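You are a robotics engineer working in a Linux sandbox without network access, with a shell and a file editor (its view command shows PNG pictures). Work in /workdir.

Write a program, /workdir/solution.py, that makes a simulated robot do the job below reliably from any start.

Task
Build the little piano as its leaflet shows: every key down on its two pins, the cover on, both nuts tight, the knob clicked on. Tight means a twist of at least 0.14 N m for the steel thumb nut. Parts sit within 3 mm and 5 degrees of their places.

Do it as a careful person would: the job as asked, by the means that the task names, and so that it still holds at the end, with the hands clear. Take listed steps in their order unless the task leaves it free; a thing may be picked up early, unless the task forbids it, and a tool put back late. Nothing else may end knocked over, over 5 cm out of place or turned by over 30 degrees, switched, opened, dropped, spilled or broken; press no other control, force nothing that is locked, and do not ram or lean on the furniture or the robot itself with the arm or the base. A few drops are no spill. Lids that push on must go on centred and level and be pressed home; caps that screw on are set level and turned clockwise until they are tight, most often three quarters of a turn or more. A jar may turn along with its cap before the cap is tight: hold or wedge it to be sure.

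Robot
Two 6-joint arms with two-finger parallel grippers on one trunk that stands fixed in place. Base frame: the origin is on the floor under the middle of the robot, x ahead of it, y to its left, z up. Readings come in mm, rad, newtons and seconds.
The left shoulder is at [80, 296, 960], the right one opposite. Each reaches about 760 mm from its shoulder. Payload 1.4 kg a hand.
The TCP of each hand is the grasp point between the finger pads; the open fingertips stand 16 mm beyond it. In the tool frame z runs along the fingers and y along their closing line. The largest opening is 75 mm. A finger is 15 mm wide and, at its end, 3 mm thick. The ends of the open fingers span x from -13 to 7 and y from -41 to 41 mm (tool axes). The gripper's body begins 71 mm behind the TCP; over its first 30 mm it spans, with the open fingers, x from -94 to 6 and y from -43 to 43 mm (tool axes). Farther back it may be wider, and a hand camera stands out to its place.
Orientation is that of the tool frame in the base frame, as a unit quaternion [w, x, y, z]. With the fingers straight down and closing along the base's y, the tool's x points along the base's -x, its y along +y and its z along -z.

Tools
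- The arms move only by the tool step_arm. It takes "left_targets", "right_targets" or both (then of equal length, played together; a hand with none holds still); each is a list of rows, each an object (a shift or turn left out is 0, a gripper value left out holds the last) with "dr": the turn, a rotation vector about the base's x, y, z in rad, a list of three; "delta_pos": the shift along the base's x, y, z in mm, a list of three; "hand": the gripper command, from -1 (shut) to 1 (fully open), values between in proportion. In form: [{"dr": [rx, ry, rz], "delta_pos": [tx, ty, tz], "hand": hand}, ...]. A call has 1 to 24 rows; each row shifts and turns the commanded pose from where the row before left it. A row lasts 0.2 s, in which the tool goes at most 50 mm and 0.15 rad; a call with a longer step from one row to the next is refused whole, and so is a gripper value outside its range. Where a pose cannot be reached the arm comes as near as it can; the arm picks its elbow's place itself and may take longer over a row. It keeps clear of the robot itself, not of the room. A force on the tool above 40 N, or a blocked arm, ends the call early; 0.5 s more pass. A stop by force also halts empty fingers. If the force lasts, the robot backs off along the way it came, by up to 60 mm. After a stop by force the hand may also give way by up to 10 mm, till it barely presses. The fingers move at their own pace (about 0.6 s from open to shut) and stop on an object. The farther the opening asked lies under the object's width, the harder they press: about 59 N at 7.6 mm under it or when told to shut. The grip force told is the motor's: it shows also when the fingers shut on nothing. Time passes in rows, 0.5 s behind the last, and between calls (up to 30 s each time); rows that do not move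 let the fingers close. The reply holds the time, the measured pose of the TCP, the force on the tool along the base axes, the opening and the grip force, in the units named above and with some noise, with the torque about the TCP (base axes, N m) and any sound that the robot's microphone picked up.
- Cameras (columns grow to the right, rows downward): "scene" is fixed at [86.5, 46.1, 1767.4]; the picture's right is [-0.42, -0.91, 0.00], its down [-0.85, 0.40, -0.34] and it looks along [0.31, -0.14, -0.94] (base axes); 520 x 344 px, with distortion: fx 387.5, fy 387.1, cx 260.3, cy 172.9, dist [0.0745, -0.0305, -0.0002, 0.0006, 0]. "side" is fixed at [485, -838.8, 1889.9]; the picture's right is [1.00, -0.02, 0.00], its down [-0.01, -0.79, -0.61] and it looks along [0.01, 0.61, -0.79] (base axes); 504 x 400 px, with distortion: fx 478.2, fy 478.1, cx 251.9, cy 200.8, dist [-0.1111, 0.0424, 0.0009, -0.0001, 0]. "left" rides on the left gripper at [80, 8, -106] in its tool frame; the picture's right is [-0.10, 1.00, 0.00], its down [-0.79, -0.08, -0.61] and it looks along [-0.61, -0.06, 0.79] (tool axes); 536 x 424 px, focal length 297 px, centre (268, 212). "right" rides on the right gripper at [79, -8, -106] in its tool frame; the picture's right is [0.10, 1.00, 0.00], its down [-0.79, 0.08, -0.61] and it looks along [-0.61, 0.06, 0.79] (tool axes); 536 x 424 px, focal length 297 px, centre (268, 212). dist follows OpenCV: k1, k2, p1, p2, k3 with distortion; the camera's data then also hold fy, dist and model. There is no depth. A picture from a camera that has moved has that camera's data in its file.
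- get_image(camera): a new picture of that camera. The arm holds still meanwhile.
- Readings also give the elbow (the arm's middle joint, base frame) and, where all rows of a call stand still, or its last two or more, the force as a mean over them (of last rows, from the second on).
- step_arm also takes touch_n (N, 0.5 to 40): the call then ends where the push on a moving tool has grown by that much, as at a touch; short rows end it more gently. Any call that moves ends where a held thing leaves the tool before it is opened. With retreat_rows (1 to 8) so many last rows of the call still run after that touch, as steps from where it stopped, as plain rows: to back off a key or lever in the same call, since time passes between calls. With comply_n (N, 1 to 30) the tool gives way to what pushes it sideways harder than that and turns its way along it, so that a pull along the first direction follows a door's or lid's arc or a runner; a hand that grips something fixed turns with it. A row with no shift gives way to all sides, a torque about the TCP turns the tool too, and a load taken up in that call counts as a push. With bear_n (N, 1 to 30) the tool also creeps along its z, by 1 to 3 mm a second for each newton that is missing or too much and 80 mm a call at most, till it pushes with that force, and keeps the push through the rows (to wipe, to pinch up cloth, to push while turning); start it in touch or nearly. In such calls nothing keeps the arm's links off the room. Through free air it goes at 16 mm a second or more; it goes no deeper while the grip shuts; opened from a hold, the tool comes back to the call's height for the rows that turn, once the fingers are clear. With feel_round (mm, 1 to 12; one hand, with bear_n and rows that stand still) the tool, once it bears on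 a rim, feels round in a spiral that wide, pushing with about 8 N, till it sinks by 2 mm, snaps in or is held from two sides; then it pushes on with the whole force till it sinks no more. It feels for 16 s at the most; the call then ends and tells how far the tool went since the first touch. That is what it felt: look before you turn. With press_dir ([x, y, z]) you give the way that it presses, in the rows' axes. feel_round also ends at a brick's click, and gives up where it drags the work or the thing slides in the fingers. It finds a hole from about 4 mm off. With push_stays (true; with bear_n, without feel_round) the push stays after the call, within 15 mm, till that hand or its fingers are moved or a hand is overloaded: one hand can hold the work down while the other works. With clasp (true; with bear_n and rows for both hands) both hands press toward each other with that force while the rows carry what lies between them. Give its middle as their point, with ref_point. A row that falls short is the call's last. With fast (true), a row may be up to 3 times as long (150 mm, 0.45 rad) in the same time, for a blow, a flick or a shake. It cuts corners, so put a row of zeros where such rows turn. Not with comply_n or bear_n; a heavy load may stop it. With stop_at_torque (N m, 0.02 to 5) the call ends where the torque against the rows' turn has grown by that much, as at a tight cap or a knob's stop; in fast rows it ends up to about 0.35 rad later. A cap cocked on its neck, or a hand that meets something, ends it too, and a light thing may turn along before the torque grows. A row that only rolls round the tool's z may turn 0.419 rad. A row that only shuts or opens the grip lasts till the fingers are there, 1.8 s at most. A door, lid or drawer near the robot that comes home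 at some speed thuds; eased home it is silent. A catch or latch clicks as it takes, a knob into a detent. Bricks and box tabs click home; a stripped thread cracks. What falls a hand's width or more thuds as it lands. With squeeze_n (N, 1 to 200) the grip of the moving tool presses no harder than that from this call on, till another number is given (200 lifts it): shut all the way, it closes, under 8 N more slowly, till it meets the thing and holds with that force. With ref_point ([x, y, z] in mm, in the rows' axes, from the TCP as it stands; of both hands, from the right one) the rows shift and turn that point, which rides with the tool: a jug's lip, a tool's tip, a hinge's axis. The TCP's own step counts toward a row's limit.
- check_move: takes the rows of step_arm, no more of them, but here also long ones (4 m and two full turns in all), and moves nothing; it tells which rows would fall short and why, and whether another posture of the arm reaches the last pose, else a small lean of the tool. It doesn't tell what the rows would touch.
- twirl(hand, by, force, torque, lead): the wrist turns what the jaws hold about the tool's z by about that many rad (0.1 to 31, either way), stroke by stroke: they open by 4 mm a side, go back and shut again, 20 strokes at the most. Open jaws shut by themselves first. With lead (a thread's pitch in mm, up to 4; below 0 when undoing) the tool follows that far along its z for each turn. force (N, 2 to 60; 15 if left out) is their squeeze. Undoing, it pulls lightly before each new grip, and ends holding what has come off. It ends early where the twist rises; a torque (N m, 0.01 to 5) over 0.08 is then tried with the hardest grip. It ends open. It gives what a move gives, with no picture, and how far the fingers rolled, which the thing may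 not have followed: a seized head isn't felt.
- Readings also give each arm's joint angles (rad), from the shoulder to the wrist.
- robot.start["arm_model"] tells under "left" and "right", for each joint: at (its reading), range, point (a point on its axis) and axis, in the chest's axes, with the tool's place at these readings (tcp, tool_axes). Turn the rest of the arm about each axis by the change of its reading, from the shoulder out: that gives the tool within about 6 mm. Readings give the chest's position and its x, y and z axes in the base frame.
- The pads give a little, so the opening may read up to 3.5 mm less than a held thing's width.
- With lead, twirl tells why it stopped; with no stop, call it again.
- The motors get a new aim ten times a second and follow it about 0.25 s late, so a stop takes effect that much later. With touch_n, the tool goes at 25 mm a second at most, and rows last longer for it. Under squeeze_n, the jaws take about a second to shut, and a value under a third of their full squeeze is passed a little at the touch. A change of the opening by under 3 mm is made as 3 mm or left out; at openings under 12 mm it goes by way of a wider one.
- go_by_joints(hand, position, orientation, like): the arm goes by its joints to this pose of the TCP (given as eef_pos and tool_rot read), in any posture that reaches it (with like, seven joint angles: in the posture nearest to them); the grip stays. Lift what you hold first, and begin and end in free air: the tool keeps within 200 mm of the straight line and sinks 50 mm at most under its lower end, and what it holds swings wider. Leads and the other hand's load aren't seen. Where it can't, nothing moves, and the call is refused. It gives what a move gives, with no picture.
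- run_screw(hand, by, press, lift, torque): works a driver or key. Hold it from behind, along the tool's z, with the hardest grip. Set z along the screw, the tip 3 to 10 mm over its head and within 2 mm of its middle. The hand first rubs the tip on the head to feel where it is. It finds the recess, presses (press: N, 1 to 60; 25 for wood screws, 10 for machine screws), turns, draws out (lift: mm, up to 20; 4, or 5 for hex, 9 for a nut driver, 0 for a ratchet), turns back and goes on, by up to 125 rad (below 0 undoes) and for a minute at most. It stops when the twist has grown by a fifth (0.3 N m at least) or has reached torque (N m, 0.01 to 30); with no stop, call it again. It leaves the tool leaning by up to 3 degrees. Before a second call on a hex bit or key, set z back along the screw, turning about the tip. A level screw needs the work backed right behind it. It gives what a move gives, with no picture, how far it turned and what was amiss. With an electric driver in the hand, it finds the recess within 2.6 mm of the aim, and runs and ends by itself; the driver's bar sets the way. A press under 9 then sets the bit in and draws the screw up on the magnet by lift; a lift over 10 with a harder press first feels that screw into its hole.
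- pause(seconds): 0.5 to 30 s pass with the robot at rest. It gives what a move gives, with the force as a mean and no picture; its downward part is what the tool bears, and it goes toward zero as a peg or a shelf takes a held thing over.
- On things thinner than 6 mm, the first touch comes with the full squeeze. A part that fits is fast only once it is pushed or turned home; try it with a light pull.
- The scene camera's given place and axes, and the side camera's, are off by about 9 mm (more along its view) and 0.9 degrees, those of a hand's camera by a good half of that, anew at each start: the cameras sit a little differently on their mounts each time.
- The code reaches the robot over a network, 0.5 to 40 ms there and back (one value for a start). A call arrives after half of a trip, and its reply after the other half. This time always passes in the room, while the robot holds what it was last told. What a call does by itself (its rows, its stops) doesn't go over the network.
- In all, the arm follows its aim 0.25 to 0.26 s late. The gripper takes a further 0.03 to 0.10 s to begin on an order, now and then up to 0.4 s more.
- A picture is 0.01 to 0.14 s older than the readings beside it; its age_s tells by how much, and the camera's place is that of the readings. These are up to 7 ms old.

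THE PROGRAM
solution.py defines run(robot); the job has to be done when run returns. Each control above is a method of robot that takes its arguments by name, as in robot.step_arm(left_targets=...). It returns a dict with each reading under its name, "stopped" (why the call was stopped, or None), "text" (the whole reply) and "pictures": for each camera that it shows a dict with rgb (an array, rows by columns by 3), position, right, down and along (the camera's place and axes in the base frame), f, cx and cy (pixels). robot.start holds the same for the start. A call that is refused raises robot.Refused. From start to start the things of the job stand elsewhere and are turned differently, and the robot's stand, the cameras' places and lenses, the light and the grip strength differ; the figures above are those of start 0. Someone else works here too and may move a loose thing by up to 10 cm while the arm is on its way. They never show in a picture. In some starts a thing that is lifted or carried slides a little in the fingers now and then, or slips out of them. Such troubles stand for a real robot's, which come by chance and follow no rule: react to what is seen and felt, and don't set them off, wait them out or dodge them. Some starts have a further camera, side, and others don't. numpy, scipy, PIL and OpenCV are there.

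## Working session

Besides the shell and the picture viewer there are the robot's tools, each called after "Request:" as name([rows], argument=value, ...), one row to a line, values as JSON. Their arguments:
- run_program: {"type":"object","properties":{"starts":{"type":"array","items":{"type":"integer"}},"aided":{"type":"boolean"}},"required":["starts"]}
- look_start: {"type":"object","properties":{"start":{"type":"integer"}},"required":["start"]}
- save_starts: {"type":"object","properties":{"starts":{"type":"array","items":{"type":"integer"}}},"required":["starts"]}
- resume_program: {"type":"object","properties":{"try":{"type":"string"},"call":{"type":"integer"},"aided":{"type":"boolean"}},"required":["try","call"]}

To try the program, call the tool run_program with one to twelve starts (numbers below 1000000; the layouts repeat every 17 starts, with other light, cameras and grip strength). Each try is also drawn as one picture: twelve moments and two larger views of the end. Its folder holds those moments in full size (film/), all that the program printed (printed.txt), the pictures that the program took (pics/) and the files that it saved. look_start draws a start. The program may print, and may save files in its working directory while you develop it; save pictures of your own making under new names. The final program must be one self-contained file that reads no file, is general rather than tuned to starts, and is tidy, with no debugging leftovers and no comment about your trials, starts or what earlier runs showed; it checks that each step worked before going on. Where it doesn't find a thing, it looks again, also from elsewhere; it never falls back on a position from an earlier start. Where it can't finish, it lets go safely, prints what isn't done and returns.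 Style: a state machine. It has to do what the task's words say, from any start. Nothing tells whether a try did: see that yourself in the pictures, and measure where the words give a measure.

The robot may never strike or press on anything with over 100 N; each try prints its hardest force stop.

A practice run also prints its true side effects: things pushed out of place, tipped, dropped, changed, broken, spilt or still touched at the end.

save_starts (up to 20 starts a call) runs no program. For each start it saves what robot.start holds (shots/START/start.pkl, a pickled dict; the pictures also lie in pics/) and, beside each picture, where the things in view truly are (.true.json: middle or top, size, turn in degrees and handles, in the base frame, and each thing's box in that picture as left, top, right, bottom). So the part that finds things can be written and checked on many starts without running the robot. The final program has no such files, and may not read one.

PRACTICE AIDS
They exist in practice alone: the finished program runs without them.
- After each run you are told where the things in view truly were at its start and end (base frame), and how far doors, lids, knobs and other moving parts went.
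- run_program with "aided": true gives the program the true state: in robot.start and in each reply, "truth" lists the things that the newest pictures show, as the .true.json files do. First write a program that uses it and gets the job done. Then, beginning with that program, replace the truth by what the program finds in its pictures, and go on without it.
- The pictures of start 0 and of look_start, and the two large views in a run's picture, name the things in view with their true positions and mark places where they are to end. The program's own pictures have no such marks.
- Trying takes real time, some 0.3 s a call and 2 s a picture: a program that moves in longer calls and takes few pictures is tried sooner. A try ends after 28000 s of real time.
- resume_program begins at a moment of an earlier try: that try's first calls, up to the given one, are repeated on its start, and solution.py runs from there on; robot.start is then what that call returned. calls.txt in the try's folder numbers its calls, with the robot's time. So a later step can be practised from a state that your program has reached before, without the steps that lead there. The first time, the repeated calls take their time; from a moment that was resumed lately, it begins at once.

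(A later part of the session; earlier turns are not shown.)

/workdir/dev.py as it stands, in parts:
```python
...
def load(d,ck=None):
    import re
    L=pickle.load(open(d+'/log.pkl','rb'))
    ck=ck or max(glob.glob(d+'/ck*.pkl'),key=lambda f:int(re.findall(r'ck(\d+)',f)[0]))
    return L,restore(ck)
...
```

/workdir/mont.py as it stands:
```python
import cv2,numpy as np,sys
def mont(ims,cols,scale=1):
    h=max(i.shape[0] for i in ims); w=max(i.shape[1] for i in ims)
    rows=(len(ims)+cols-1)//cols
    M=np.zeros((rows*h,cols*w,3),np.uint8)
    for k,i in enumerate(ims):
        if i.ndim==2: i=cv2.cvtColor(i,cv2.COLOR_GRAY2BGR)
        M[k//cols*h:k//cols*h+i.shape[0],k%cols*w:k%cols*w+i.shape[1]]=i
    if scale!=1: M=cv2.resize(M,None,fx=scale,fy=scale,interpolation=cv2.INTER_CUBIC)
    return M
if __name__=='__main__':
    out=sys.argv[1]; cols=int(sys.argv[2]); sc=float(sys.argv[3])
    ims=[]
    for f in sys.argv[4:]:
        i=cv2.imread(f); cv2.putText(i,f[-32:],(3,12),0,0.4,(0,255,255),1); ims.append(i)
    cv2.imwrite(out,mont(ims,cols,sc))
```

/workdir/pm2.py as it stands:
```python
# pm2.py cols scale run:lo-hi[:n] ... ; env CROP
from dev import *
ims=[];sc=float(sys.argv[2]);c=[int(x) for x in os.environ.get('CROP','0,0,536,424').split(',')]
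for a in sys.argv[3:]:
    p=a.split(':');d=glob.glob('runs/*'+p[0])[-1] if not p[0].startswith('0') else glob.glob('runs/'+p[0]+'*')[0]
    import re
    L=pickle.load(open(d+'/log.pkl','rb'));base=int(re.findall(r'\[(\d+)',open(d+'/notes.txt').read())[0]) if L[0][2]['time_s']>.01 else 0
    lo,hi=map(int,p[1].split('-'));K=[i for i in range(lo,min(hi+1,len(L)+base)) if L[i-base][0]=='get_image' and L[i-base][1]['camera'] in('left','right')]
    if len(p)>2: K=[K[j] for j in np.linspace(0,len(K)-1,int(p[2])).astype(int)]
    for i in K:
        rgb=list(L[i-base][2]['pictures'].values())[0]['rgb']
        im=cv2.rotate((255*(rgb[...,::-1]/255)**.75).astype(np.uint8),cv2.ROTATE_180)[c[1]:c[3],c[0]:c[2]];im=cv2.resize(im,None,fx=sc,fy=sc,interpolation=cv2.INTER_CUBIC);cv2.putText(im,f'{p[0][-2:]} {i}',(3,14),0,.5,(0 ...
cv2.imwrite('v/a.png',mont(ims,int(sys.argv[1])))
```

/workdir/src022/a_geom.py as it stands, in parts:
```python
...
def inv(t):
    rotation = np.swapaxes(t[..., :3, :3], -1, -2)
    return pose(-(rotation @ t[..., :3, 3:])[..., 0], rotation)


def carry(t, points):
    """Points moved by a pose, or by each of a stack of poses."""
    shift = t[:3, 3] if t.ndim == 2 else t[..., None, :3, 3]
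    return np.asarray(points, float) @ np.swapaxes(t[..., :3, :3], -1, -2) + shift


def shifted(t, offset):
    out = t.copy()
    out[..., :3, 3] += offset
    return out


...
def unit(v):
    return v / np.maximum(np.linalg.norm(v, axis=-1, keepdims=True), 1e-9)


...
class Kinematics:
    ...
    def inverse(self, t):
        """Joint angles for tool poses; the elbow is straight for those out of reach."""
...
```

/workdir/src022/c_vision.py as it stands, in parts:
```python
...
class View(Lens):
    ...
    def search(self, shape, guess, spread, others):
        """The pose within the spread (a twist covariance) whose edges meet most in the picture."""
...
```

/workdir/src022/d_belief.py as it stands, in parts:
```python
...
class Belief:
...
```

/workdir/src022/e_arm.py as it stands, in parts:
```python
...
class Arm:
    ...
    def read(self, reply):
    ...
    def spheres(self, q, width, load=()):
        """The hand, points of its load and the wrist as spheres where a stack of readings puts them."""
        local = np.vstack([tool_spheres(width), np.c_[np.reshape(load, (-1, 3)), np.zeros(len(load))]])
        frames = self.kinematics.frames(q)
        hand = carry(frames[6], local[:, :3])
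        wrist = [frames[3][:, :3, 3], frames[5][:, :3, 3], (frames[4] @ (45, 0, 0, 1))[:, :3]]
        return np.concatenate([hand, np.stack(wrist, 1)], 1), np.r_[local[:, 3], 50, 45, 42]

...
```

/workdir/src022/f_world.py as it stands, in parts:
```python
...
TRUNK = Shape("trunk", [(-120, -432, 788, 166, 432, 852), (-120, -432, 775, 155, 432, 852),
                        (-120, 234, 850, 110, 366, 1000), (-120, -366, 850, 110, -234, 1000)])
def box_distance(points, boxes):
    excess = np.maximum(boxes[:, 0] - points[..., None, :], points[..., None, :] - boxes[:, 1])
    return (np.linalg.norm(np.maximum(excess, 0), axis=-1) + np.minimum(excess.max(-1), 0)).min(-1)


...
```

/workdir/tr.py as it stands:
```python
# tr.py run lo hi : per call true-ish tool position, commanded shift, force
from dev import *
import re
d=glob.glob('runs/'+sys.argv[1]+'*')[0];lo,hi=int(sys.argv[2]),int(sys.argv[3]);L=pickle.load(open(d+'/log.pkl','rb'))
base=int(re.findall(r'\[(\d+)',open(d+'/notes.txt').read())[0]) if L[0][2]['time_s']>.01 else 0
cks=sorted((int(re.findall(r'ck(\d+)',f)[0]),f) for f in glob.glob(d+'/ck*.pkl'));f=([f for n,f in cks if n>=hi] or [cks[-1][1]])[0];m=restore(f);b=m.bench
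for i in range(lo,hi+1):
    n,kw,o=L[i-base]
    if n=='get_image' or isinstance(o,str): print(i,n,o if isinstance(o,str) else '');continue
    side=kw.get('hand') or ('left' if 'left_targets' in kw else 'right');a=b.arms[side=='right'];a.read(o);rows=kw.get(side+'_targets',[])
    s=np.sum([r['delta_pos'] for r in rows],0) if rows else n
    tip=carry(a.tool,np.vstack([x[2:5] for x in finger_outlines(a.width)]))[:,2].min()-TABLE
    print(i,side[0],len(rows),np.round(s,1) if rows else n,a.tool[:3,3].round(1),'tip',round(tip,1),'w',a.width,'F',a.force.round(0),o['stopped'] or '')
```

```bash
cd /workdir && cat > q4.py <<'E'
from dev import *
import re,collections
start,out=pickle.load(open('runs/023_start1/cm.pkl','rb'))
class R: pass
R.start=start;arms={s:Arm(R,Belief(),s) for s in('left','right')}
D=[]
for s,w,A,B,t in out:
    m=re.search(r"row 7: the arm would meet the robot's body; short by ([\d.]+) mm",t)
    if not m or 'fall short: row 7' not in t: D.append((s,w,B,None,t));continue
    T=shifted(B,float(m[1])*unit((A-B)[:3,3]));D.append((s,w,T,float(m[1]),t))
print(collections.Counter(re.sub(r'[-\d.]+','',x[4])[:90] for x in D if x[3] is None))
rows=[]
for s,w,T,sh,t in D:
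    if sh is None: continue
    a=arms[s];c,r=a.spheres(a.kinematics.inverse(T)[None],w);g=box_distance(c[0],TRUNK.boxes)-r;k=g.argmin()
    rows.append((g[k],w,sh,*carry(inv(T),c[0,k]),r[k],*c[0,k]))
rows=np.array(rows);print(len(rows),np.percentile(rows[:,0],[0,5,25,50,75,90,95,100]).round(1))
print(rows[np.argsort(-rows[:,0])][:60:2].round())
pickle.dump([(s,w,T) for s,w,T,sh,t in D if sh is not None],open('v/cm.pkl','wb'))
E
python q4.py
```

```text
Counter({'every row is in reach': 26})
394 [-19.1 -12.9  -7.3  -1.1   3.9   8.6  13.9  26. ]
[[  26.   28.   57.  -67.   38.  -55.    0.  166.  -12.  878.]
 [  23.   50.   51.  -67.   49.  -55.    0.  181.  401.  869.]
 [  23.    4.   52.  -67.   26.  -55.    0.  178.   48.  871.]
 [  21.   28.   55.  -47.  -29.  -32.    0.  180.  -19.  868.]
 [  21.    4.   52.  -67.   26.  -55.    0.  186.  114.  857.]
 [  20.   28.   49.  -67.   38.  -55.    0.  179.   83.  867.]
 [  19.   50.   66.  -80.   -0.  -86.   16.  189.  444.  876.]
 [  18.    4.   50.  -80.   40.  -86.   16.  144.  330.  898.]
 [  17.    4.   54.  -80.   40.  -86.   16.  164.  -94.  885.]
 [  17.    4.   48.  -67.  -26.  -55.    0.  176.   48.  865.]
 [  13.   50.   44.  -47.   40.  -32.    0.  175.   77.  861.]
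 [  13.    4.   44.  -67.  -26.  -55.    0.  169.  114.  864.]
 [  12.    4.   37.  -47.  -17.  -32.    0.  178. -355.  854.]
 [  11.   28.   40.  -67.  -38.  -55.    0.  164.   19.  863.]
 [  11.    4.   41.  -47.  -17.  -32.    0.  159.   49.  863.]
 [  10.    4.   39.  -67.  -26.  -55.    0.  176.    6.  855.]
 [  10.   50.   44.    6.   40.  -32.    0.  176. -187.  845.]
 [   9.   50.   39.   80.   -0. -108.   22.  119.  140.  883.]
 [   9.    4.   29.  -47.  -17.  -32.    0.  162.  -56.  861.]
 [   9.    4.   42.  -31.   10.  -15.    0.  171.  140.  859.]
 [   9.   28.   36.  -47.  -29.  -32.    0.  164.  -13.  861.]
 [   8.   28.   45.  -47.  -29.  -32.    0.  174. -429.  832.]
 [   8.    4.   38.  -80.   40.  -86.   16.  167.  106.  876.]
 [   7.   28.   32.   80.   -0. -108.   22.  195. -105.  812.]
 [   7.    4.   33.  -47.   17.  -32.    0.  166. -236.  859.]
 [   7.   50.   34.  -10.  -28.    9.    0.  171.  181.  857.]
 [   7.   28.   35.    6.  -29.  -32.    0.  164. -145.  859.]
 [   7.    4.   44.  -47.  -17.  -32.    0.  171.   79.  857.]
 [   7.   50.   37.  -47.   40.  -32.    0.  172.  -50.  856.]
 [   7.   50.   39.  -67.  -49.  -55.    0.  166.   84.  859.]]
```

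```bash
cd /workdir && cat > q5.py <<'E'
from dev import *
from scipy.optimize import least_squares
D=pickle.load(open('v/cm.pkl','rb'));T=np.array([d[2] for d in D]);W=np.array([d[1] for d in D],float)
ok=np.abs(T[:,1,3])<400;T,W=T[ok],W[ok]
# groups: finger spheres (y from pad), fixed mirrored, camera
F0=np.array([(0,2,8,16),(-15,6,-18,22),(-40,10,-45,28),(-5,12,-45,24),(-72,12,-58,28)],float)
B0=np.array([(-78,35,-86,30),(-10,35,-86,30),(80,0,-108,34),(40,0,-112,26)],float)
def gap(x,detail=False):
    F=x[:20].reshape(-1,4);B=x[20:36].reshape(-1,4);X,Z,Z0=150,x[36],790
    box=np.array([[(-120,-432,Z0),(X,432,Z)],[(-120,234,850),(x[37],366,1000)],[(-120,-366,850),(x[37],-234,1000)]])
    P=np.concatenate([np.stack([np.broadcast_to(F[:,0],(len(W),5)),s*(W[:,None]/2+F[:,1]),np.broadcast_to(F[:,2],(len(W),5))],-1) for s in(1,-1)]+[np.broadcast_to(B[:,:3]*(1,s,1),(len(W),4,3)) for s in(1,-1)],1)
    r=np.r_[F[:,3],F[:,3],B[:,3],B[:,3]];c=P@np.swapaxes(T[:,:3,:3],1,2)+T[:,None,:3,3]
    g=box_distance(c,box)-r
    return g if detail else g.min(1)
x0=np.r_[F0.ravel(),B0.ravel(),860,100];best=None;rng=np.random.default_rng(0)
for k in range(8):
    s=least_squares(lambda x:np.r_[gap(x),(x-x0)*.1],x0+rng.normal(0,4*(k>0),len(x0)),loss='soft_l1',f_scale=2)
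    if best is None or s.cost<best.cost: best=s
x=best.x;print(x[:36].reshape(-1,4).round(),x[36:].round());g=gap(x,1);print(np.percentile(g.min(1),[0,1,5,25,50,75,95,99,100]).round(1));k=g.argmin(1);print(np.bincount(np.where(k<10,k%5,5+(k-10)%4)))
E
python q5.py
```

```text
[[   1.   -1.    9.   22.]
 [ -12.   -2.  -28.   37.]
 [ -45.    6.  -47.   32.]
 [  -1.   18.  -53.   24.]
 [ -86.   17.  -63.   25.]
 [ -79.   28.  -81.   30.]
 [   0.   32.  -71.   21.]
 [  93.    5. -119.   18.]
 [  40.    0. -115.   23.]] [852.  93.]
[-12.2  -6.2  -4.   -1.2  -0.    1.2   4.6   9.   21.2]
[26 42 34 67 53 30 18 93  1]
```

```bash
cd /workdir && grep -nE "TROUBLE|FERRY|FETCH|MOVE_CASE|stopped|survey|grasp" runs/022_start70/notes.txt | tail -42 | head -24 | cut -c1-170; python tr.py 022_start70 1134 1146 | cut -c1-140; python pm2.py 4 0.75 022_start70:955-1140:8
```

```text
68:[421 1016s] FERRY white key D/G/A [ 229. -265.] -80 R at [  0. -40.  18.] yaw 90 tilt 15 [ 282. -325.]
69:[436 1035s]   grasp w 7.8 off [-0.1 -0.5  0.3]
75:[470 1077s]   grasp w 7.7 off [ 0.2 -0.3  0.2]
88:[508 1150s] FERRY white key D/G/A [248. -77.] -103 R at [ -0. -40.  18.] yaw 90 tilt 15 [276. -85.]
89:[525 1168s]   grasp w 7.9 off [-0.6 -0.2 -0.5]
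95:[563 1216s]   grasp w 7.8 off [-0.3  0.3  0. ]
105:[595 1270s] FERRY white key E/B [ 264. -546.] 8 R at [  3. -40.  19.] yaw -90 tilt 12 [ 293. -476.]
106:[610 1287s]   grasp w 13.5 off [ 0.2 -0.3 -0.9]
112:[655 1349s]   grasp w 13.3 off [-0.   0.5  0.3]
122:[690 1408s] FERRY top white key [ 257. -204.] -87 R at [  0. -40.  18.] yaw 90 tilt 15 [ 266. -133.]
123:[704 1423s]   grasp w 19.2 off [ 0.  -1.2  0.4]
129:[745 1470s]   grasp w 19.2 off [ 1.4 -0.7  0.4]
140:[792 1542s]   grasp w 9.3 off [-0.1 -0.4  0.1]
151:[839 1610s]   grasp w 9.3 off [ 0.8 -1.2  0.1]
161:[873 1685s] FERRY black key [614. -11.] 121 L at [  5. -36.  23.] yaw -84 tilt 36 [288.   6.]
162:[888 1703s]   grasp w 9.1 off [ 0.9  0.4 -0.2]
168:[926 1759s]   grasp w 9.3 off [-0.1 -0.6 -1.9]
178:[968 1872s] FERRY black key [401.  13.] -168 L at [  0. -40.  20.] yaw 90 tilt 12 [381.  23.]
179:[984 1892s]   grasp w 9.3 off [ 0.3 -0.2 -0.1]
185:[1025 1943s]   grasp w 9.5 off [ 1.1  0.3 -1. ]
195:[1059 2015s] FERRY black key [ 169. -151.] 3 R at [  4. -41.  27.] yaw 0 tilt 30 [285. -97.]
196:[1079 2036s] TROUBLE FERRY 12 the grip on the black key is 38 mm wide
198:[1080 2038s] FERRY black key [ 169. -151.] 3 R at [  4. -41.  27.] yaw 0 tilt 30 [324. -67.]
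199:[1104 2062s] TROUBLE FERRY 12 the grip on the black key is 38 mm wide
1134 r 11 [20.4  0.5 47.6] [ 191.7 -165.   808.8] tip 55.3 w 49.5 F [ 1. -1.  1.] 
1135 get_image 
1136 r 0 pause [ 191.7 -165.   808.8] tip 55.3 w 49.5 F [ 0. -0.  1.] 
1137 r 11 [-1.9  7.7 -1.1] [ 190.  -158.6  807.4] tip 53.8 w 49.5 F [ 1.  0. -0.] 
1138 get_image 
1139 r 9 [-24.2   0.1 -20.1] [ 178.7 -158.3  798.8] tip 45.3 w 49.5 F [ 0. -1. -0.] 
1140 r 0 pause [ 178.7 -158.2  798.8] tip 45.3 w 49.5 F [ 0. -0.  0.] 
1141 get_image 
1142 r 2 [-6.2 -0.  -4. ] [ 178.7 -158.2  798.8] tip 45.3 w 49.5 F [ 0.  0. -0.] 
1143 r 0 pause [ 178.7 -158.2  798.8] tip 45.3 w 49.5 F [ 0. -0.  0.] 
1144 r 2 [-6.2 -0.  -4. ] [ 178.7 -158.2  798.8] tip 45.3 w 49.5 F [0. 1. 0.] 
1145 r 0 pause [ 178.7 -158.2  798.8] tip 45.3 w 49.5 F [ 0. -0.  1.] 
1146 r 2 [-6.2  0.  -4. ] [ 178.7 -158.2  798.8] tip 45.3 w 49.5 F [0. 0. 0.] 
```

View /workdir/v/a.png

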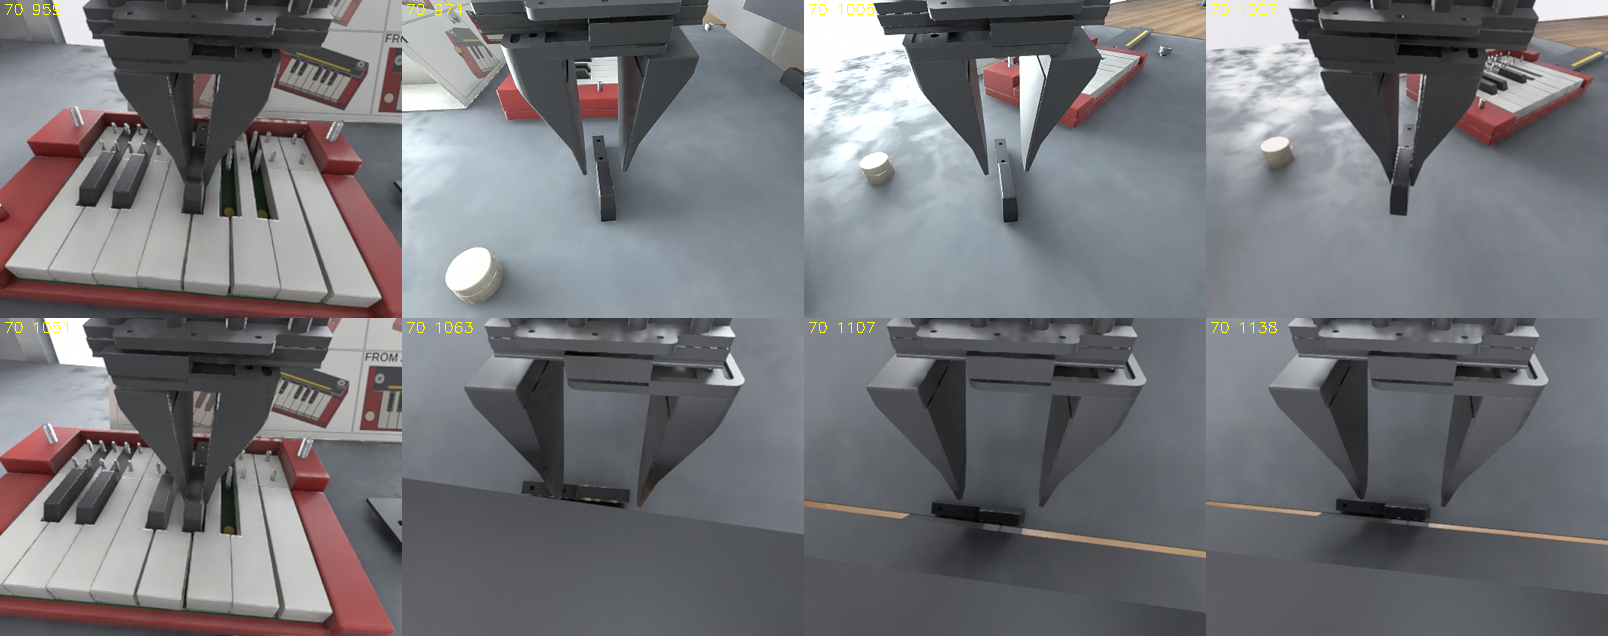

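```bash
cd /workdir && awk -F'[[ ]' '$2>=385 && $2<=540' runs/022_start76/notes.txt | cut -c1-170; python tr.py 022_start76 440 482 | grep -v get_image | cut -c1-120; python pm2.py 4 0.75 022_start76:405-485:8
```

```text
[385 770s]    held = 13.5 case 7
[387 773s]    held = 13.5 case 7
[387 773s]   lean 0.52 [-0.2  0.2]
[402 791s]    held = 13.5 case 6
[402 791s]   height [0.2 0.2 9.8 0.1 0.  0.5] [0.4 9.8] [ 0.9  0.3 -0.6]
[409 806s]   touch -0.48
[410 807s]   leans [-0.3  0.2  1.1]
[411 808s] == ck 411 CHOOSE 3
[411 808s] MOUNT white key C/F [ 347. -185.] -136 R at [ -0. -80.  20.] yaw -90 tilt 24 
[428 826s]   grasp w 19.4 off [ 0.3  0.4 -1.2]
[430 830s]    held [-0.2  1.  -0.1  0.2 -0.1  0.1] 19.4 - 4
[433 839s]    held = 19.2 case 8
[435 843s]    held = 19.2 case 8
[435 843s]   lean 1.53 [-0.3  0.2  1.2]
[446 858s]    held = 19.2 case 8
[446 858s]   height [-0.5  1.4 10.   0.2  0.1  1.4] [ 1.6 10. ] [0.7 1.5 6. ]
[453 885s]    orbit 3.0
[456 905s]    orbit 4.5
[459 919s]   touch 7.89
[460 920s]   leans [0. 0. 0.]
[461 921s]   stopped: step_arm stopped in row 1 (right hand): the force on the tool passed its limit at 40 N (the readings are from after the stop); the commanded pose is
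[466 929s]   stopped: step_arm stopped in row 2 (right hand): the force on the tool passed its limit at 40 N (the readings are from after the stop); the commanded pose is
[471 936s] TROUBLE LIFT_OFF 3 the fingers did not get down beside the white key C/F
[475 957s]    orbit 3.0
[479 976s]   stopped: step_arm stopped in row 11 (right hand): the force on the tool passed its limit at 43 N (the readings are from after the stop); the commanded pose i
[480 977s]   touch -3.24
[481 978s]   leans [-0.1  0.4  0.2  0.3]
[482 979s] == ck 482 CHOOSE 4
[482 979s] FERRY white key D/G/A [297. -32.] -39 L at [  0. -40.  19.] yaw -90 tilt 12 [317. -19.]
[501 1005s]   grasp w 7.8 off [ 1.4 -0.9  0.6]
[503 1008s]    held [ 0.1  0.4 -0.1  0.2  0.  -0. ] 7.8 - 2
[506 1021s]    held = 7.8 case 13
[524 1042s]   laid
[525 1043s] == ck 525 CHOOSE 4
[525 1043s] MOUNT white key D/G/A [317. -20.] 135 R at [  0. -38.  20.] yaw -90 tilt 24 
440 r 2 [ 0.1 -0.2 -1.3] [550.1  12.3 792.5] tip 37.9 w 19.2 F [-2. -2.  0.] 
441 r 2 [ 0.  -0.1 -1.3] [550.4  12.8 792.3] tip 37.7 w 19.2 F [-2. -2.  1.] 
442 r 2 [-0.1 -0.2 -1.3] [550.5  12.5 790.7] tip 36.1 w 19.2 F [2. 1. 0.] 
443 r 2 [-0.1 -0.1 -1.3] [550.8  12.4 790.2] tip 35.6 w 19.2 F [ 1.  1. -0.] 
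444 r 2 [-0.3  0.  -1.3] [550.1  11.8 785.2] tip 30.6 w 19.2 F [ 2.  1. -0.] 
445 r 2 [-0.  -0.  -1.3] [549.5  11.6 780.9] tip 26.3 w 19.2 F [-7. -6.  0.] 
447 r 2 [ 2. -2.  0.] [551.8  12.  786.9] tip 32.2 w 19.2 F [-2. -2.  1.] 
448 r 2 [0 0 0] [550.4  11.7 780.8] tip 26.2 w 26.2 F [ 0.  0. -0.] 
449 r 9 [-0.2 -1.  34.1] [550.4  12.1 819.4] tip 64.7 w 26.2 F [-5. -3. -1.] 
450 r 2 [0 0 0] [550.2  11.9 819.6] tip 65.0 w 0.0 F [-4. -3. -0.] 
451 r 9 [  3.8   1.1 -26.7] [552.6  13.8 791.6] tip 37.0 w 0.0 F [-7. -4. -1.] 
452 r 15 [  1.2   0.  -29.9] [551.5  13.1 787.5] tip 33.0 w 0.0 F [-5. -3.  8.] 
453 r 23 [-0. -0.  0.] [551.1  12.9 787.5] tip 32.9 w 0.0 F [-5. -3.  6.] 
454 r 3 [-1.4 -0.4 29.8] [553.1  14.2 791. ] tip 36.4 w 0.0 F [-5. -3.  1.] 
455 r 15 [  1.   -0.1 -29.8] [554.2  14.4 788.3] tip 33.7 w 0.0 F [-5. -3.  7.] 
456 r 23 [-0. -0.  0.] [553.7  14.1 787.8] tip 33.2 w 0.0 F [-2. -1.  6.] 
457 r 3 [-1.7  1.1 29.8] [556.   15.8 799.5] tip 44.9 w 0.0 F [-8. -6.  1.] 
458 r 18 [ -2.6  -2.  -36.1] [552.   12.8 786.7] tip 32.2 w 0.0 F [-2. -2.  9.] 
459 r 8 [ 1.6  3.1 59.1] [553.   14.  815.9] tip 61.3 w 0.0 F [-15. -10.   1.] 
461 r 6 [ -1.6  -2.5 -15.3] [536.2   8.9 788.7] tip 34.0 w 0.0 F [ 1.  1. -1.] stopped in row 1 (right hand): the force 
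462 r 0 pause [538.3   9.8 789.5] tip 34.8 w 0.0 F [ 7.  5. -1.] 
463 r 2 [ 6.5  0.5 -2.3] [545.5  10.6 794.8] tip 40.2 w 0.0 F [-2. -2.  0.] 
464 r 2 [ 2.9  0.2 -3.6] [546.1   9.9 791.4] tip 36.8 w 0.0 F [-24. -15.   3.] 
465 r 2 [ 2.7  0.5 -2.7] [545.6   8.9 790. ] tip 35.4 w 0.0 F [-22. -14.   1.] 
466 r 2 [ 2.9  1.  -2.4] [544.7   8.5 786.7] tip 32.1 w 0.0 F [-4. -2.  0.] stopped in row 2 (right hand): the force on 
467 r 0 pause [545.8   8.7 781.9] tip 27.3 w 0.0 F [ 7.  4. -1.] 
468 r 2 [ 2.8  1.1 -0.4] [549.7  11.4 791.4] tip 36.8 w 0.0 F [-2. -1. -2.] 
469 r 2 [ 0.8 -0.2 -2.7] [550.9  12.1 788.1] tip 33.5 w 0.0 F [7. 4. 2.] 
470 r 2 [ 0.2 -0.6 -1.9] [551.5  12.4 790.4] tip 35.8 w 0.0 F [4. 3. 3.] 
471 r 2 [-0.  -0.7 -2.4] [550.8  11.6 790.1] tip 35.6 w 0.0 F [4. 3. 3.] 
472 r 2 [0 0 0] [550.9  11.6 790.2] tip 35.6 w 0.0 F [3. 3. 3.] 
473 r 3 [ 5.   3.5 19.9] [554.9  13.6 805.6] tip 51.0 w 0.0 F [-7. -3.  0.] 
474 r 20 [ -2.1   0.7 -41.9] [555.5  12.4 789. ] tip 34.4 w 0.0 F [-7. -5.  5.] 
475 r 23 [-0. -0.  0.] [556.8  13.  789.1] tip 34.6 w 0.0 F [2. 2. 5.] 
476 r 3 [ 0.7  1.5 41.9] [556.2  13.1 804.2] tip 49.6 w 0.0 F [-4. -2. -1.] 
477 r 24 [ -3.3   1.2 -56.8] [555.6  12.7 777.5] tip 23.0 w 0.0 F [-6. -4.  7.] 
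478 r 6 [-0.6  0.2 -9.3] [555.4  12.5 775.9] tip 21.4 w 0.0 F [-1. -1. 12.] 
479 r 11 [ 3.7 -1.7 89.1] [532.4  -1.  783.2] tip 28.6 w 0.0 F [-34. -21.  -6.] stopped in row 11 (right hand): the forc
480 r 0 pause [527.8  -4.1 773.3] tip 18.8 w 0.0 F [ 1.  1. -1.] 
482 r 0 pause [527.9  -4.1 773.6] tip 19.1 w 0.0 F [-0. -0. -2.] 
```

View /workdir/v/a.png

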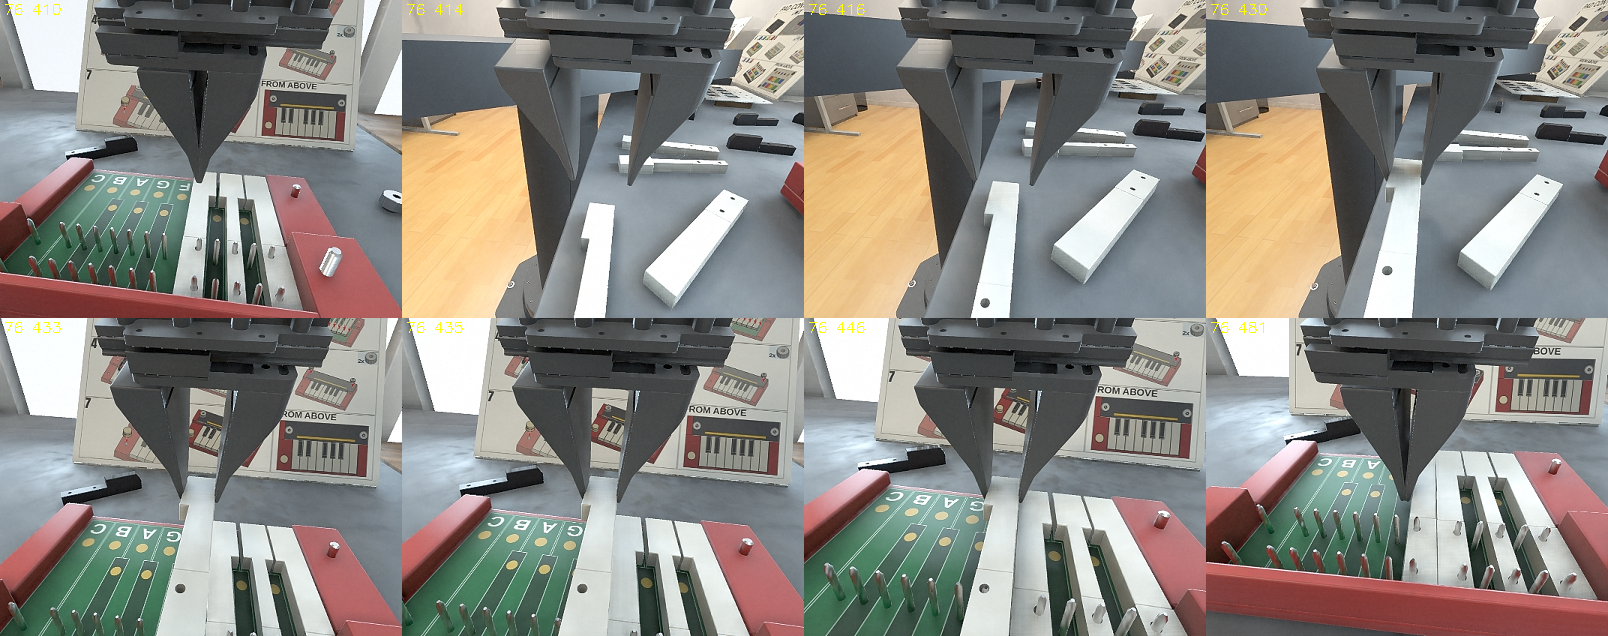

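```bash
cd /workdir && cat > q6.py <<'E'
from dev import *
import re
R_=[]
for d in sorted(glob.glob('runs/022_*'))+sorted(glob.glob('runs/021_*')):
    L=pickle.load(open(d+'/log.pkl','rb'))
    class R: start=L[0][2]
    arms={s:Arm(R,Belief(),s) for s in('left','right')}
    N=open(d+'/notes.txt').read().split('\n');o=0
    for l in N:
        i=int(re.findall(r'\[(\d+)',l)[0])
        if 'MOUNT' in l and 'TROUBLE' not in l: o=0;i0=i;nm=l.split('MOUNT')[1][:12]
        if 'orbit' in l or 'rock' in l: o+=1
        if 'touch' in l:
            kw=L[i][1];s='left' if 'left_targets' in kw else 'right'
            if 'pause'==L[i][0]: s='left' if 'left_targets' in L[i-1][1] else 'right'
            a=arms[s];a.read(L[i][2]);top=a.stance.q[2]-a.kinematics.straight
            f=max(np.linalg.norm(L[j][2][s+'_wrist_force'][:2]) for j in range(i-12,i+1) if L[j][0]=='step_arm')
            R_.append((top,o,f,float(l.split()[-1]),int(d[-2:]),i))
R_=np.array(R_);R_=R_[np.argsort(R_[:,0])];print(R_[:22].round(2))
for k in np.array_split(R_,8): print(k[:,0].min().round(2),k[:,0].max().round(2),(k[:,1]>0).mean().round(2),k[:,2].mean().round(1),k[:,3].std().round(2))
E
python q6.py
```

```text
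[[   0.19    0.      7.84    0.94   78.    959.  ]
 [   0.23    3.      8.28   -3.24   76.    480.  ]
 [   0.23    2.     28.68    7.89   76.    459.  ]
 [   0.34    0.      7.57   -0.13   51.    529.  ]
 [   0.38    0.      5.51    0.99   60.    901.  ]
 [   0.39    0.      8.85    0.69   54.    508.  ]
 [   0.4     0.      3.37    0.71   60.    340.  ]
 [   0.41    0.      2.61    1.22   58.   1051.  ]
 [   0.43    2.      4.5    -0.07   51.    347.  ]
 [   0.46    0.      3.05    0.62   72.    769.  ]
 [   0.46    0.      8.12    0.19   78.    226.  ]
 [   0.47    0.      4.49   -0.18   61.    222.  ]
 [   0.47    0.      7.94    0.93   78.    670.  ]
 [   0.47    0.      4.08    1.12   54.    656.  ]
 [   0.48    0.      9.19    0.35   54.    463.  ]
 [   0.48    0.      3.01    0.23   60.    194.  ]
 [   0.51    0.      5.41    0.7    65.    481.  ]
 [   0.53    0.      5.63    1.03   60.    718.  ]
 [   0.54    0.      2.39    0.2    54.    415.  ]
 [   0.54    0.      1.7    -0.21   66.   1053.  ]
 [   0.56    0.      3.36    0.92   65.    953.  ]
 [   0.58    0.      1.24   -0.12   60.    426.  ]]
0.19 0.59 0.15 6.0 1.68
0.59 0.68 0.12 5.5 1.27
0.68 0.75 0.12 4.2 0.44
0.75 0.84 0.04 4.7 2.22
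0.84 0.92 0.08 3.4 0.6
0.93 1.09 0.04 3.6 0.5
1.11 1.36 0.04 2.0 0.44
1.36 1.9 0.12 2.7 0.43
```

```bash
cd /workdir && n(){ awk -F'[[ ]' -v a=$2 -v b=$3 '$2>=a && $2<=b' runs/022_start$1/notes.txt | grep -v "== ck" | cut -c1-150; }; n 76 875 935; n 76 1280 1345; echo; grep -E "FETCH|FERRY|TROUBLE|MOVE" runs/022_start66/notes.txt | cut -c1-140 | head -14; echo; grep -B4 -A4 "is 0 mm" runs/022_start70/notes.txt | cut -c1-140;  grep -E "cover|MOVE_CASE" runs/022_start65/notes.txt | cut -c1-140
```

```text
[893 1684s]   laid
[894 1685s] MOUNT black key [279. 108.] 147 R at [ -0. -34.  21.] yaw -90 tilt 24 
[911 1708s]   grasp w 9.1 off [ 0.1 -0.9  0.5]
[913 1712s]    held [-0.1  0.3  0.5  0.2 -0.1 -0. ] 9.1 case 3
[915 1724s]    held = 9.1 - 2
[915 1724s] TROUBLE SET_DOWN 9 the case is not where it was
[925 1773s]    held = 9.1 case 4
[1286 2430s]   grasp w 22.6 off [-0.6 -0.4 -1.6]
[1299 2604s]   case [ 462. -122.] 116
[1300 2605s] MOUNT cover [ 667. -279.] -136 R at [15.  0. 20.] yaw 180 tilt 35 
[1307 2613s] TROUBLE MOUNT 13 the fingers did not get down beside the cover
[1308 2614s] MOUNT cover [ 673. -281.] -136 R at [66.  0. 21.] yaw 180 tilt 24 
[1319 2623s]   grasp w 49.0 off [ 1.5 -0.3  3.1]
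[1321 2625s]    held [ 0.3 -0.5  2.5  0.  -0.2  0.4] 49.0 case 1
[1324 2637s]    held = 49.0 case 18
[1326 2641s]    held = 49.0 case 12
[1328 2644s]    held = 49.0 case 11

[248 623s] FERRY white key C/F [200.  66.] -41 L at [-3. 13. 17.] yaw 90 tilt 15 [376. 258.]
[253 635s] TROUBLE FERRY 3 the white key C/F is not where it was
[263 676s] FERRY black key [196. 176.] -54 L at [-0. 12. 17.] yaw 90 tilt 15 [360. 255.]
[297 730s] FETCH white key C/F [144.  89.] -46 L at [-3.  2. 23.] yaw 34 tilt 20 [80.  0.  0.]
[327 786s] FERRY white key C/F [213.  93.] -54 L at [ -3. -40.  18.] yaw 90 tilt 15 [285.   8.]
[515 1064s] FERRY white key E/B [228.  23.] -52 L at [  3. -38.  20.] yaw -90 tilt 24 [259.  29.]
[611 1142s] TROUBLE FERRY 6 the fingers did not get down beside the white key E/B
[612 1145s] FERRY white key E/B [228.  23.] -52 L at [  3. -37.  19.] yaw -90 tilt 35 [261.  17.]
[919 1665s] FERRY black key [405. 338.] 46 L at [  0. -36.  20.] yaw -90 tilt 12 [372. 227.]
[1055 1898s] MOVE_CASE [514.  99.] -57 to [374.  59.] -102 L at [-104.   86.   43.] yaw 90 tilt 12
[1090 2161s] FERRY cover [ 681. -103.] 130 L at [101.   0.  20.] yaw 180 tilt 45 [ 567. -140.]
[1184 2331s] FERRY nut [ 511. -223.] 0 R at [ 0.  0. 17.] yaw 90 tilt 0 [237. -28.]

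[394 976s]   touch 0.43
[395 977s]   leans [-0.7 -0.7 -0.6  0. ]
[396 979s] == ck 396 CHOOSE 4
[396 979s] MOUNT white key D/G/A [ 279. -158.] -87 R at [  0. -42.  18.] yaw 90 tilt 0 
[411 993s] TROUBLE MOUNT 4 the grip on the white key D/G/A is 0 mm wide
[412 994s] == ck 412 CHOOSE 4
[412 994s] MOUNT white key D/G/A [ 279. -158.] -87 R at [  0. -42.  18.] yaw 90 tilt 0 
[414 997s] TROUBLE MOUNT 4 the white key D/G/A is not where it was
[420 1015s] survey True [] 17
[955 1903s] MOVE_CASE [537.  56.] -47 to [377.  16.] -92 L at [-104.   86.   43.] yaw 90 tilt 12
[974 1966s] TROUBLE MOVE_CASE 13 the fingers did not get down beside the case
[975 1975s] MOVE_CASE [537.  56.] -47 to [377.  16.] -92 L at [-104.   86.   43.] yaw 90 tilt 12
[1003 2250s] FETCH cover [ 774. -123.] -64 R at [  0. -16.  20.] yaw -25 tilt 57 [-61. -51.   0.]
[1050 2317s] FETCH cover [ 771. -126.] -64 R at [  0. -16.  20.] yaw -24 tilt 57 [-61. -51.   0.]
[1092 2368s] FETCH cover [ 768. -129.] -64 R at [-80. -15.  20.] yaw -174 tilt 57 [-80.   0.   0.]
[1135 2415s] FETCH cover [ 758. -123.] -58 R at [-55.  19.  20.] yaw 179 tilt 57 [-78. -17.   0.]
[1207 2499s] FETCH cover [ 709. -137.] -39 R at [-3. 21. 22.] yaw -27 tilt 51 [-69. -41.   0.]
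[1237 2536s] FERRY cover [ 672. -184.] -18 R at [ 4.  0. 20.] yaw -0 tilt 45 [319. 198.]
[1272 2574s] MOUNT cover [319. 199.] 19 L at [ 8.  0. 20.] yaw -0 tilt 12 
[1278 2585s] TROUBLE MOUNT 13 the cover is not where it was
[1286 2605s] MOUNT cover [254. 163.] 19 L at [60.  0. 20.] yaw 0 tilt 12 
[1311 2639s] TROUBLE SET_DOWN 13 the seat of the cover is out of reach in this grip
[1329 2665s] MOUNT cover [296. 195.] 10 L at [10.  0. 19.] yaw 0 tilt 0 
```

```bash
cd /workdir && python pm2.py 5 0.6 022_start76:896-926:5 022_start76:1300-1322:5 022_start66:243-262:5 022_start70:397-420:5; python tr.py 022_start76 1301 1307 | cut -c1-110; python tr.py 022_start65 968 974 | cut -c1-110;  python tr.py 022_start66 248 253 | cut -c1-110
```

```text
1301 r 24 [ 193.6 -206.3  -60.2] [ 652.1 -291.7  788.3] tip 33.5 w 63.6 F [ 5. -0. -0.] 
1302 r 1 [0 0 0] [ 652.1 -291.7  788.3] tip 33.5 w 63.6 F [ 5. -0. -0.] 
1303 get_image 
1304 r 6 [  7.5  -4.1 -12.1] [ 661.9 -292.4  782.3] tip 27.8 w 63.6 F [ 4. -0. -0.] 
1305 get_image 
1306 r 2 [ 0.2  0.2 -4. ] [ 659.8 -292.4  776.1] tip 21.9 w 63.6 F [ 1. -0. -0.] 
1307 r 2 [ 1.2  0.2 -4. ] [ 664.7 -292.7  779.5] tip 24.7 w 63.6 F [ 8. -1. -1.] 
968 l 2 [-0.2  0.3 -1.5] [490.6 143.  788.3] tip 33.9 w 51.2 F [ 0. -1.  3.] 
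969 l 2 [-0.3  0.3 -1.4] [490.5 143.1 787.9] tip 33.4 w 51.2 F [ 0. -0.  4.] 
970 l 2 [-0.3  0.3 -1.3] [490.6 143.  788. ] tip 33.5 w 51.2 F [1. 0. 4.] 
971 l 2 [-0.3  0.3 -1.3] [490.6 143.1 787.9] tip 33.5 w 51.2 F [-2.  1.  2.] 
972 l 2 [-0.3  0.2 -1.3] [490.5 143.1 787.8] tip 33.4 w 51.2 F [0. 0. 3.] 
973 l 2 [-0.3  0.2 -1.3] [490.6 143.2 787.8] tip 33.4 w 51.2 F [0. 0. 4.] 
974 l 2 [-0.3  0.2 -1.3] [490.3 142.9 787.4] tip 33.0 w 51.2 F [-5.  2.  4.] 
248 r 0 pause [496.8 112.5 811. ] tip 56.7 w 0.0 F [ 1.  1. -0.] 
249 r 24 [-138.5 -521.1  168.7] [ 348.2 -388.8  994.1] tip 239.7 w 0.0 F [ 1. -0.  0.] 
250 r 12 [-60.9 -21.7   3.1] [ 287.6 -408.7  996.2] tip 241.9 w 0.0 F [ 1. -0.  0.] 
251 l 24 [ -50.1 -305.1 -200.9] [230.5 109.3 797.4] tip 44.2 w 27.9 F [0. 0. 1.] 
252 l 2 [0 0 0] [230.6 109.4 797.5] tip 44.3 w 27.9 F [-0.  0.  1.] 
253 get_image 
```

View /workdir/v/a.png

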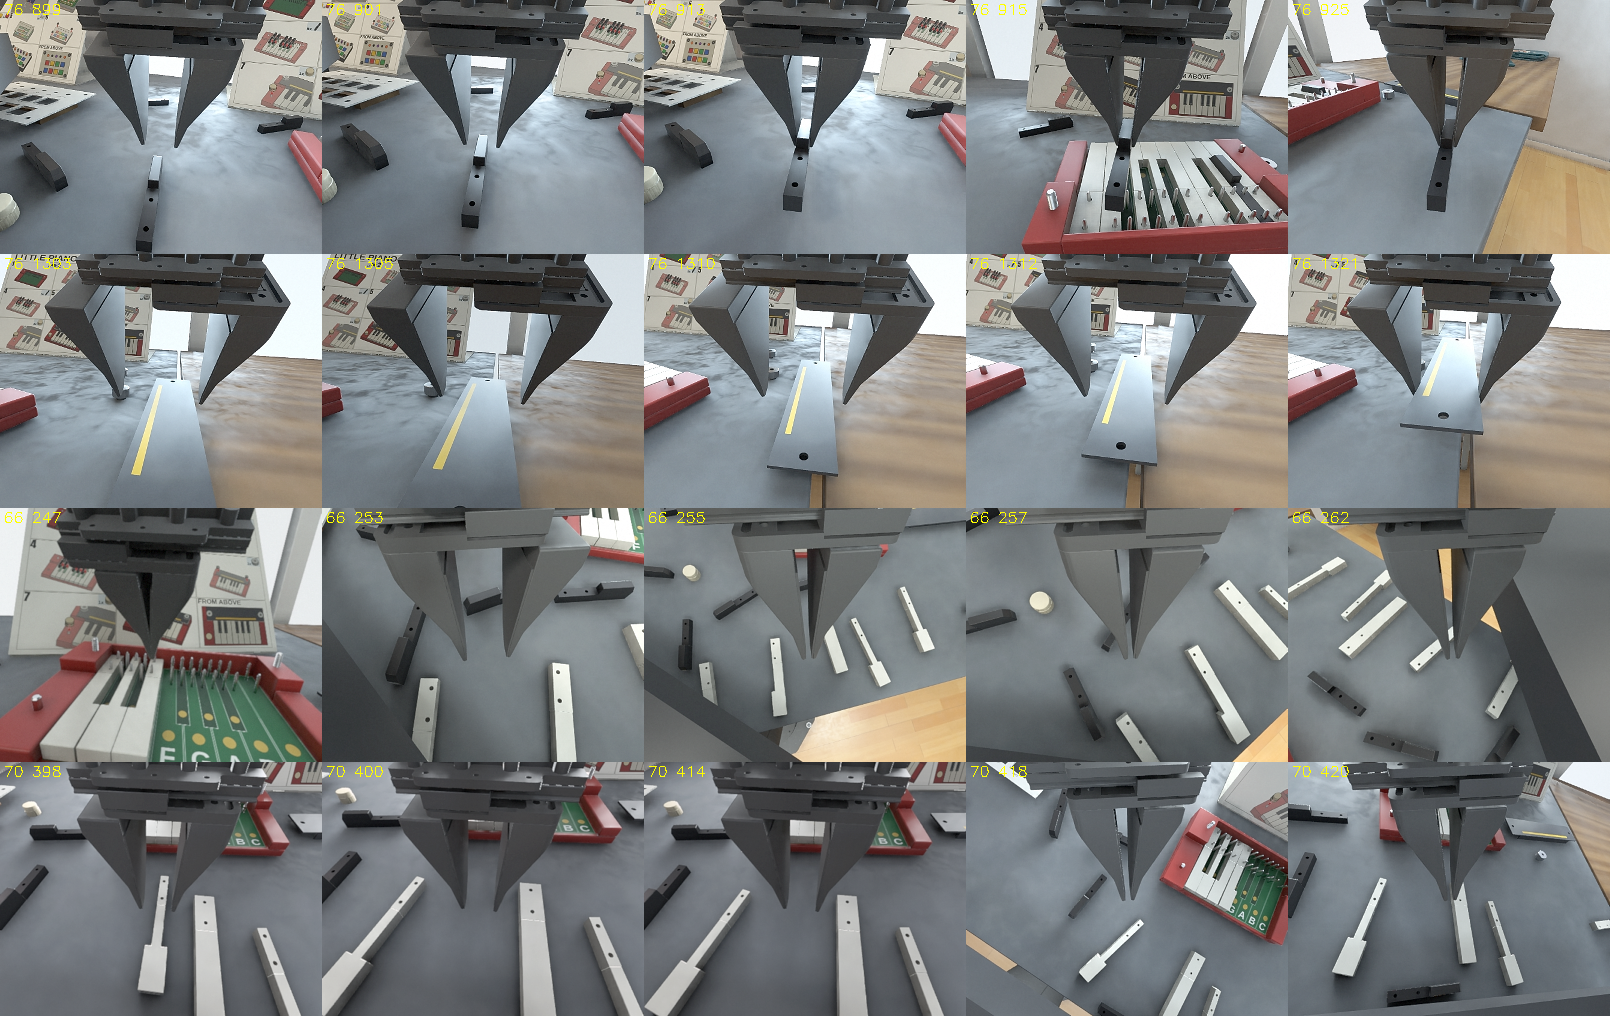

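```bash
cd /workdir && python tr.py 022_start65 1003 1048 | cut -c1-110 | awk 'NR<4||NR>12'; python pm2.py 5 0.6 022_start65:1003-1240:10
```

```text
1003 r 0 pause [ 287.6 -410.9  996.4] tip 242.2 w 0.0 F [0. 0. 0.] 
1004 l 24 [-78.3 466.7 114.9] [286.6 408.5 997.5] tip 243.2 w 50.6 F [2. 0. 1.] 
1005 l 5 [0. 0. 0.] [286.6 408.5 997.5] tip 243.2 w 50.6 F [1. 0. 1.] 
1015 r 2 [-0.   0.  -1.5] [ 760.4 -130.6  765.1] tip 15.6 w 0.0 F [ 7.  1. -1.] 
1016 r 2 [-0.5 -0.2 -1.6] [ 759.4 -130.5  761.6] tip 12.1 w 0.0 F [-3. -1.  1.] 
1017 r 2 [ 0.  -0.2 -1.3] [ 759.5 -130.4  761.8] tip 12.3 w 0.0 F [-3. -1.  1.] 
1018 r 2 [-0.  -0.3 -0.4] [ 759.4 -130.4  761.9] tip 12.4 w 0.0 F [-1. -0.  1.] 
1019 r 2 [ 0.  -0.3 -1.3] [ 760.2 -130.2  761.2] tip 11.7 w 0.0 F [-1. -0.  0.] 
1020 r 2 [-0.4 -0.4 -0.4] [ 760.1 -130.2  760.6] tip 11.1 w 0.0 F [-10.  -3.   3.] 
1021 r 2 [-0.3 -0.4 -0.4] [ 760.  -130.3  760.6] tip 11.2 w 0.0 F [-9. -2.  3.] 
1022 r 2 [-0.3 -0.3 -0.4] [ 760.2 -130.1  761.3] tip 11.9 w 0.0 F [-0.  0. -0.] 
1023 r 2 [-0.4 -0.4 -0.4] [ 760.  -130.4  760.8] tip 11.3 w 0.0 F [-5. -1. -0.] 
1024 r 2 [-0.3 -0.3 -0.4] [ 760.2 -130.3  761.2] tip 11.7 w 0.0 F [-1. -0.  1.] 
1025 r 2 [-0.4 -0.3 -0.4] [ 760.  -130.2  760.9] tip 11.5 w 0.0 F [-6. -2.  2.] 
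1026 r 2 [-0.3 -0.4 -0.4] [ 759.9 -130.3  761.4] tip 12.0 w 0.0 F [-0. -1.  1.] 
1027 r 2 [-0.2 -0.4 -0.4] [ 759.7 -130.4  761.2] tip 11.7 w 0.0 F [-1.  0.  1.] 
1028 r 2 [-0.1 -0.3 -0.4] [ 759.7 -130.4  761.3] tip 11.8 w 0.0 F [0. 0. 1.] 
1029 r 2 [-0.1 -0.3 -0.4] [ 759.5 -130.5  761.3] tip 11.9 w 0.0 F [ 1. -1.  1.] 
1030 r 2 [-0.  -0.3 -1.3] [ 759.4 -130.5  761.2] tip 11.7 w 0.0 F [-0.  0.  0.] 
1031 r 7 [-11.  -10.2  -2.5] [ 749.7 -137.7  761.7] tip 12.3 w 0.0 F [ 3.  1. -0.] 
1032 r 7 [-11.3  -9.6  -2.7] [ 739.8 -148.4  761.2] tip 11.9 w 0.0 F [2. 1. 1.] 
1033 r 7 [-11.7  -9.3  -0.5] [ 723.  -158.2  748.9] tip -0.7 w 0.0 F [ 3.  1. -0.] 
1034 r 8 [-10.9 -10.4  10. ] [ 708.  -171.   749.5] tip -0.4 w 0.0 F [ 1.  0. -1.] 
1035 r 7 [ -9.9 -11.3   9.4] [ 697.1 -182.8  760.2] tip 10.3 w 0.0 F [ 2.  0. -2.] 
1036 r 2 [-2.5 -0.2 -8.8] [ 698.9 -182.6  762.2] tip 12.5 w 0.0 F [1. 0. 0.] 
1037 r 10 [-0.2 -0.1 46.2] [ 696.  -183.4  798.9] tip 49.0 w 0.0 F [ 3.  0. -2.] 
1038 r 24 [-60.5 -14.5  39.7] [ 642.5 -201.1  837.1] tip 82.1 w 4.0 F [7. 1. 0.] 
1039 r 13 [-2.7 -3.2 11.2] [ 641.  -204.3  846.1] tip 90.9 w 4.0 F [ 3.  1. -0.] 
1040 get_image 
1041 r 24 [-81.2   8.6  -5.6] [ 559.9 -193.9  841.5] tip 87.7 w 4.0 F [ 2. -1. -0.] 
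1042 r 18 [-5.7 -2.6  7.6] [ 551.4 -195.8  846.9] tip 93.2 w 4.0 F [ 2.  0. -0.] 
1043 get_image 
1044 r 24 [56.7 37.7 55.5] [ 608.5 -159.1  899.8] tip 144.9 w 4.0 F [-6. -4. -1.] 
1045 r 7 [-0. -0.  0.] [ 608.7 -159.1  900.2] tip 145.3 w 4.0 F [-0. -0. -0.] 
1046 get_image 
1047 r 24 [-89.  -27.3 -15.5] [ 519.7 -187.1  883. ] tip 129.6 w 4.0 F [-4. -2. -2.] 
1048 r 10 [-5.2  0.7 -0.6] [ 512.8 -185.4  882.8] tip 129.3 w 4.0 F [-1. -1. -0.] 
```

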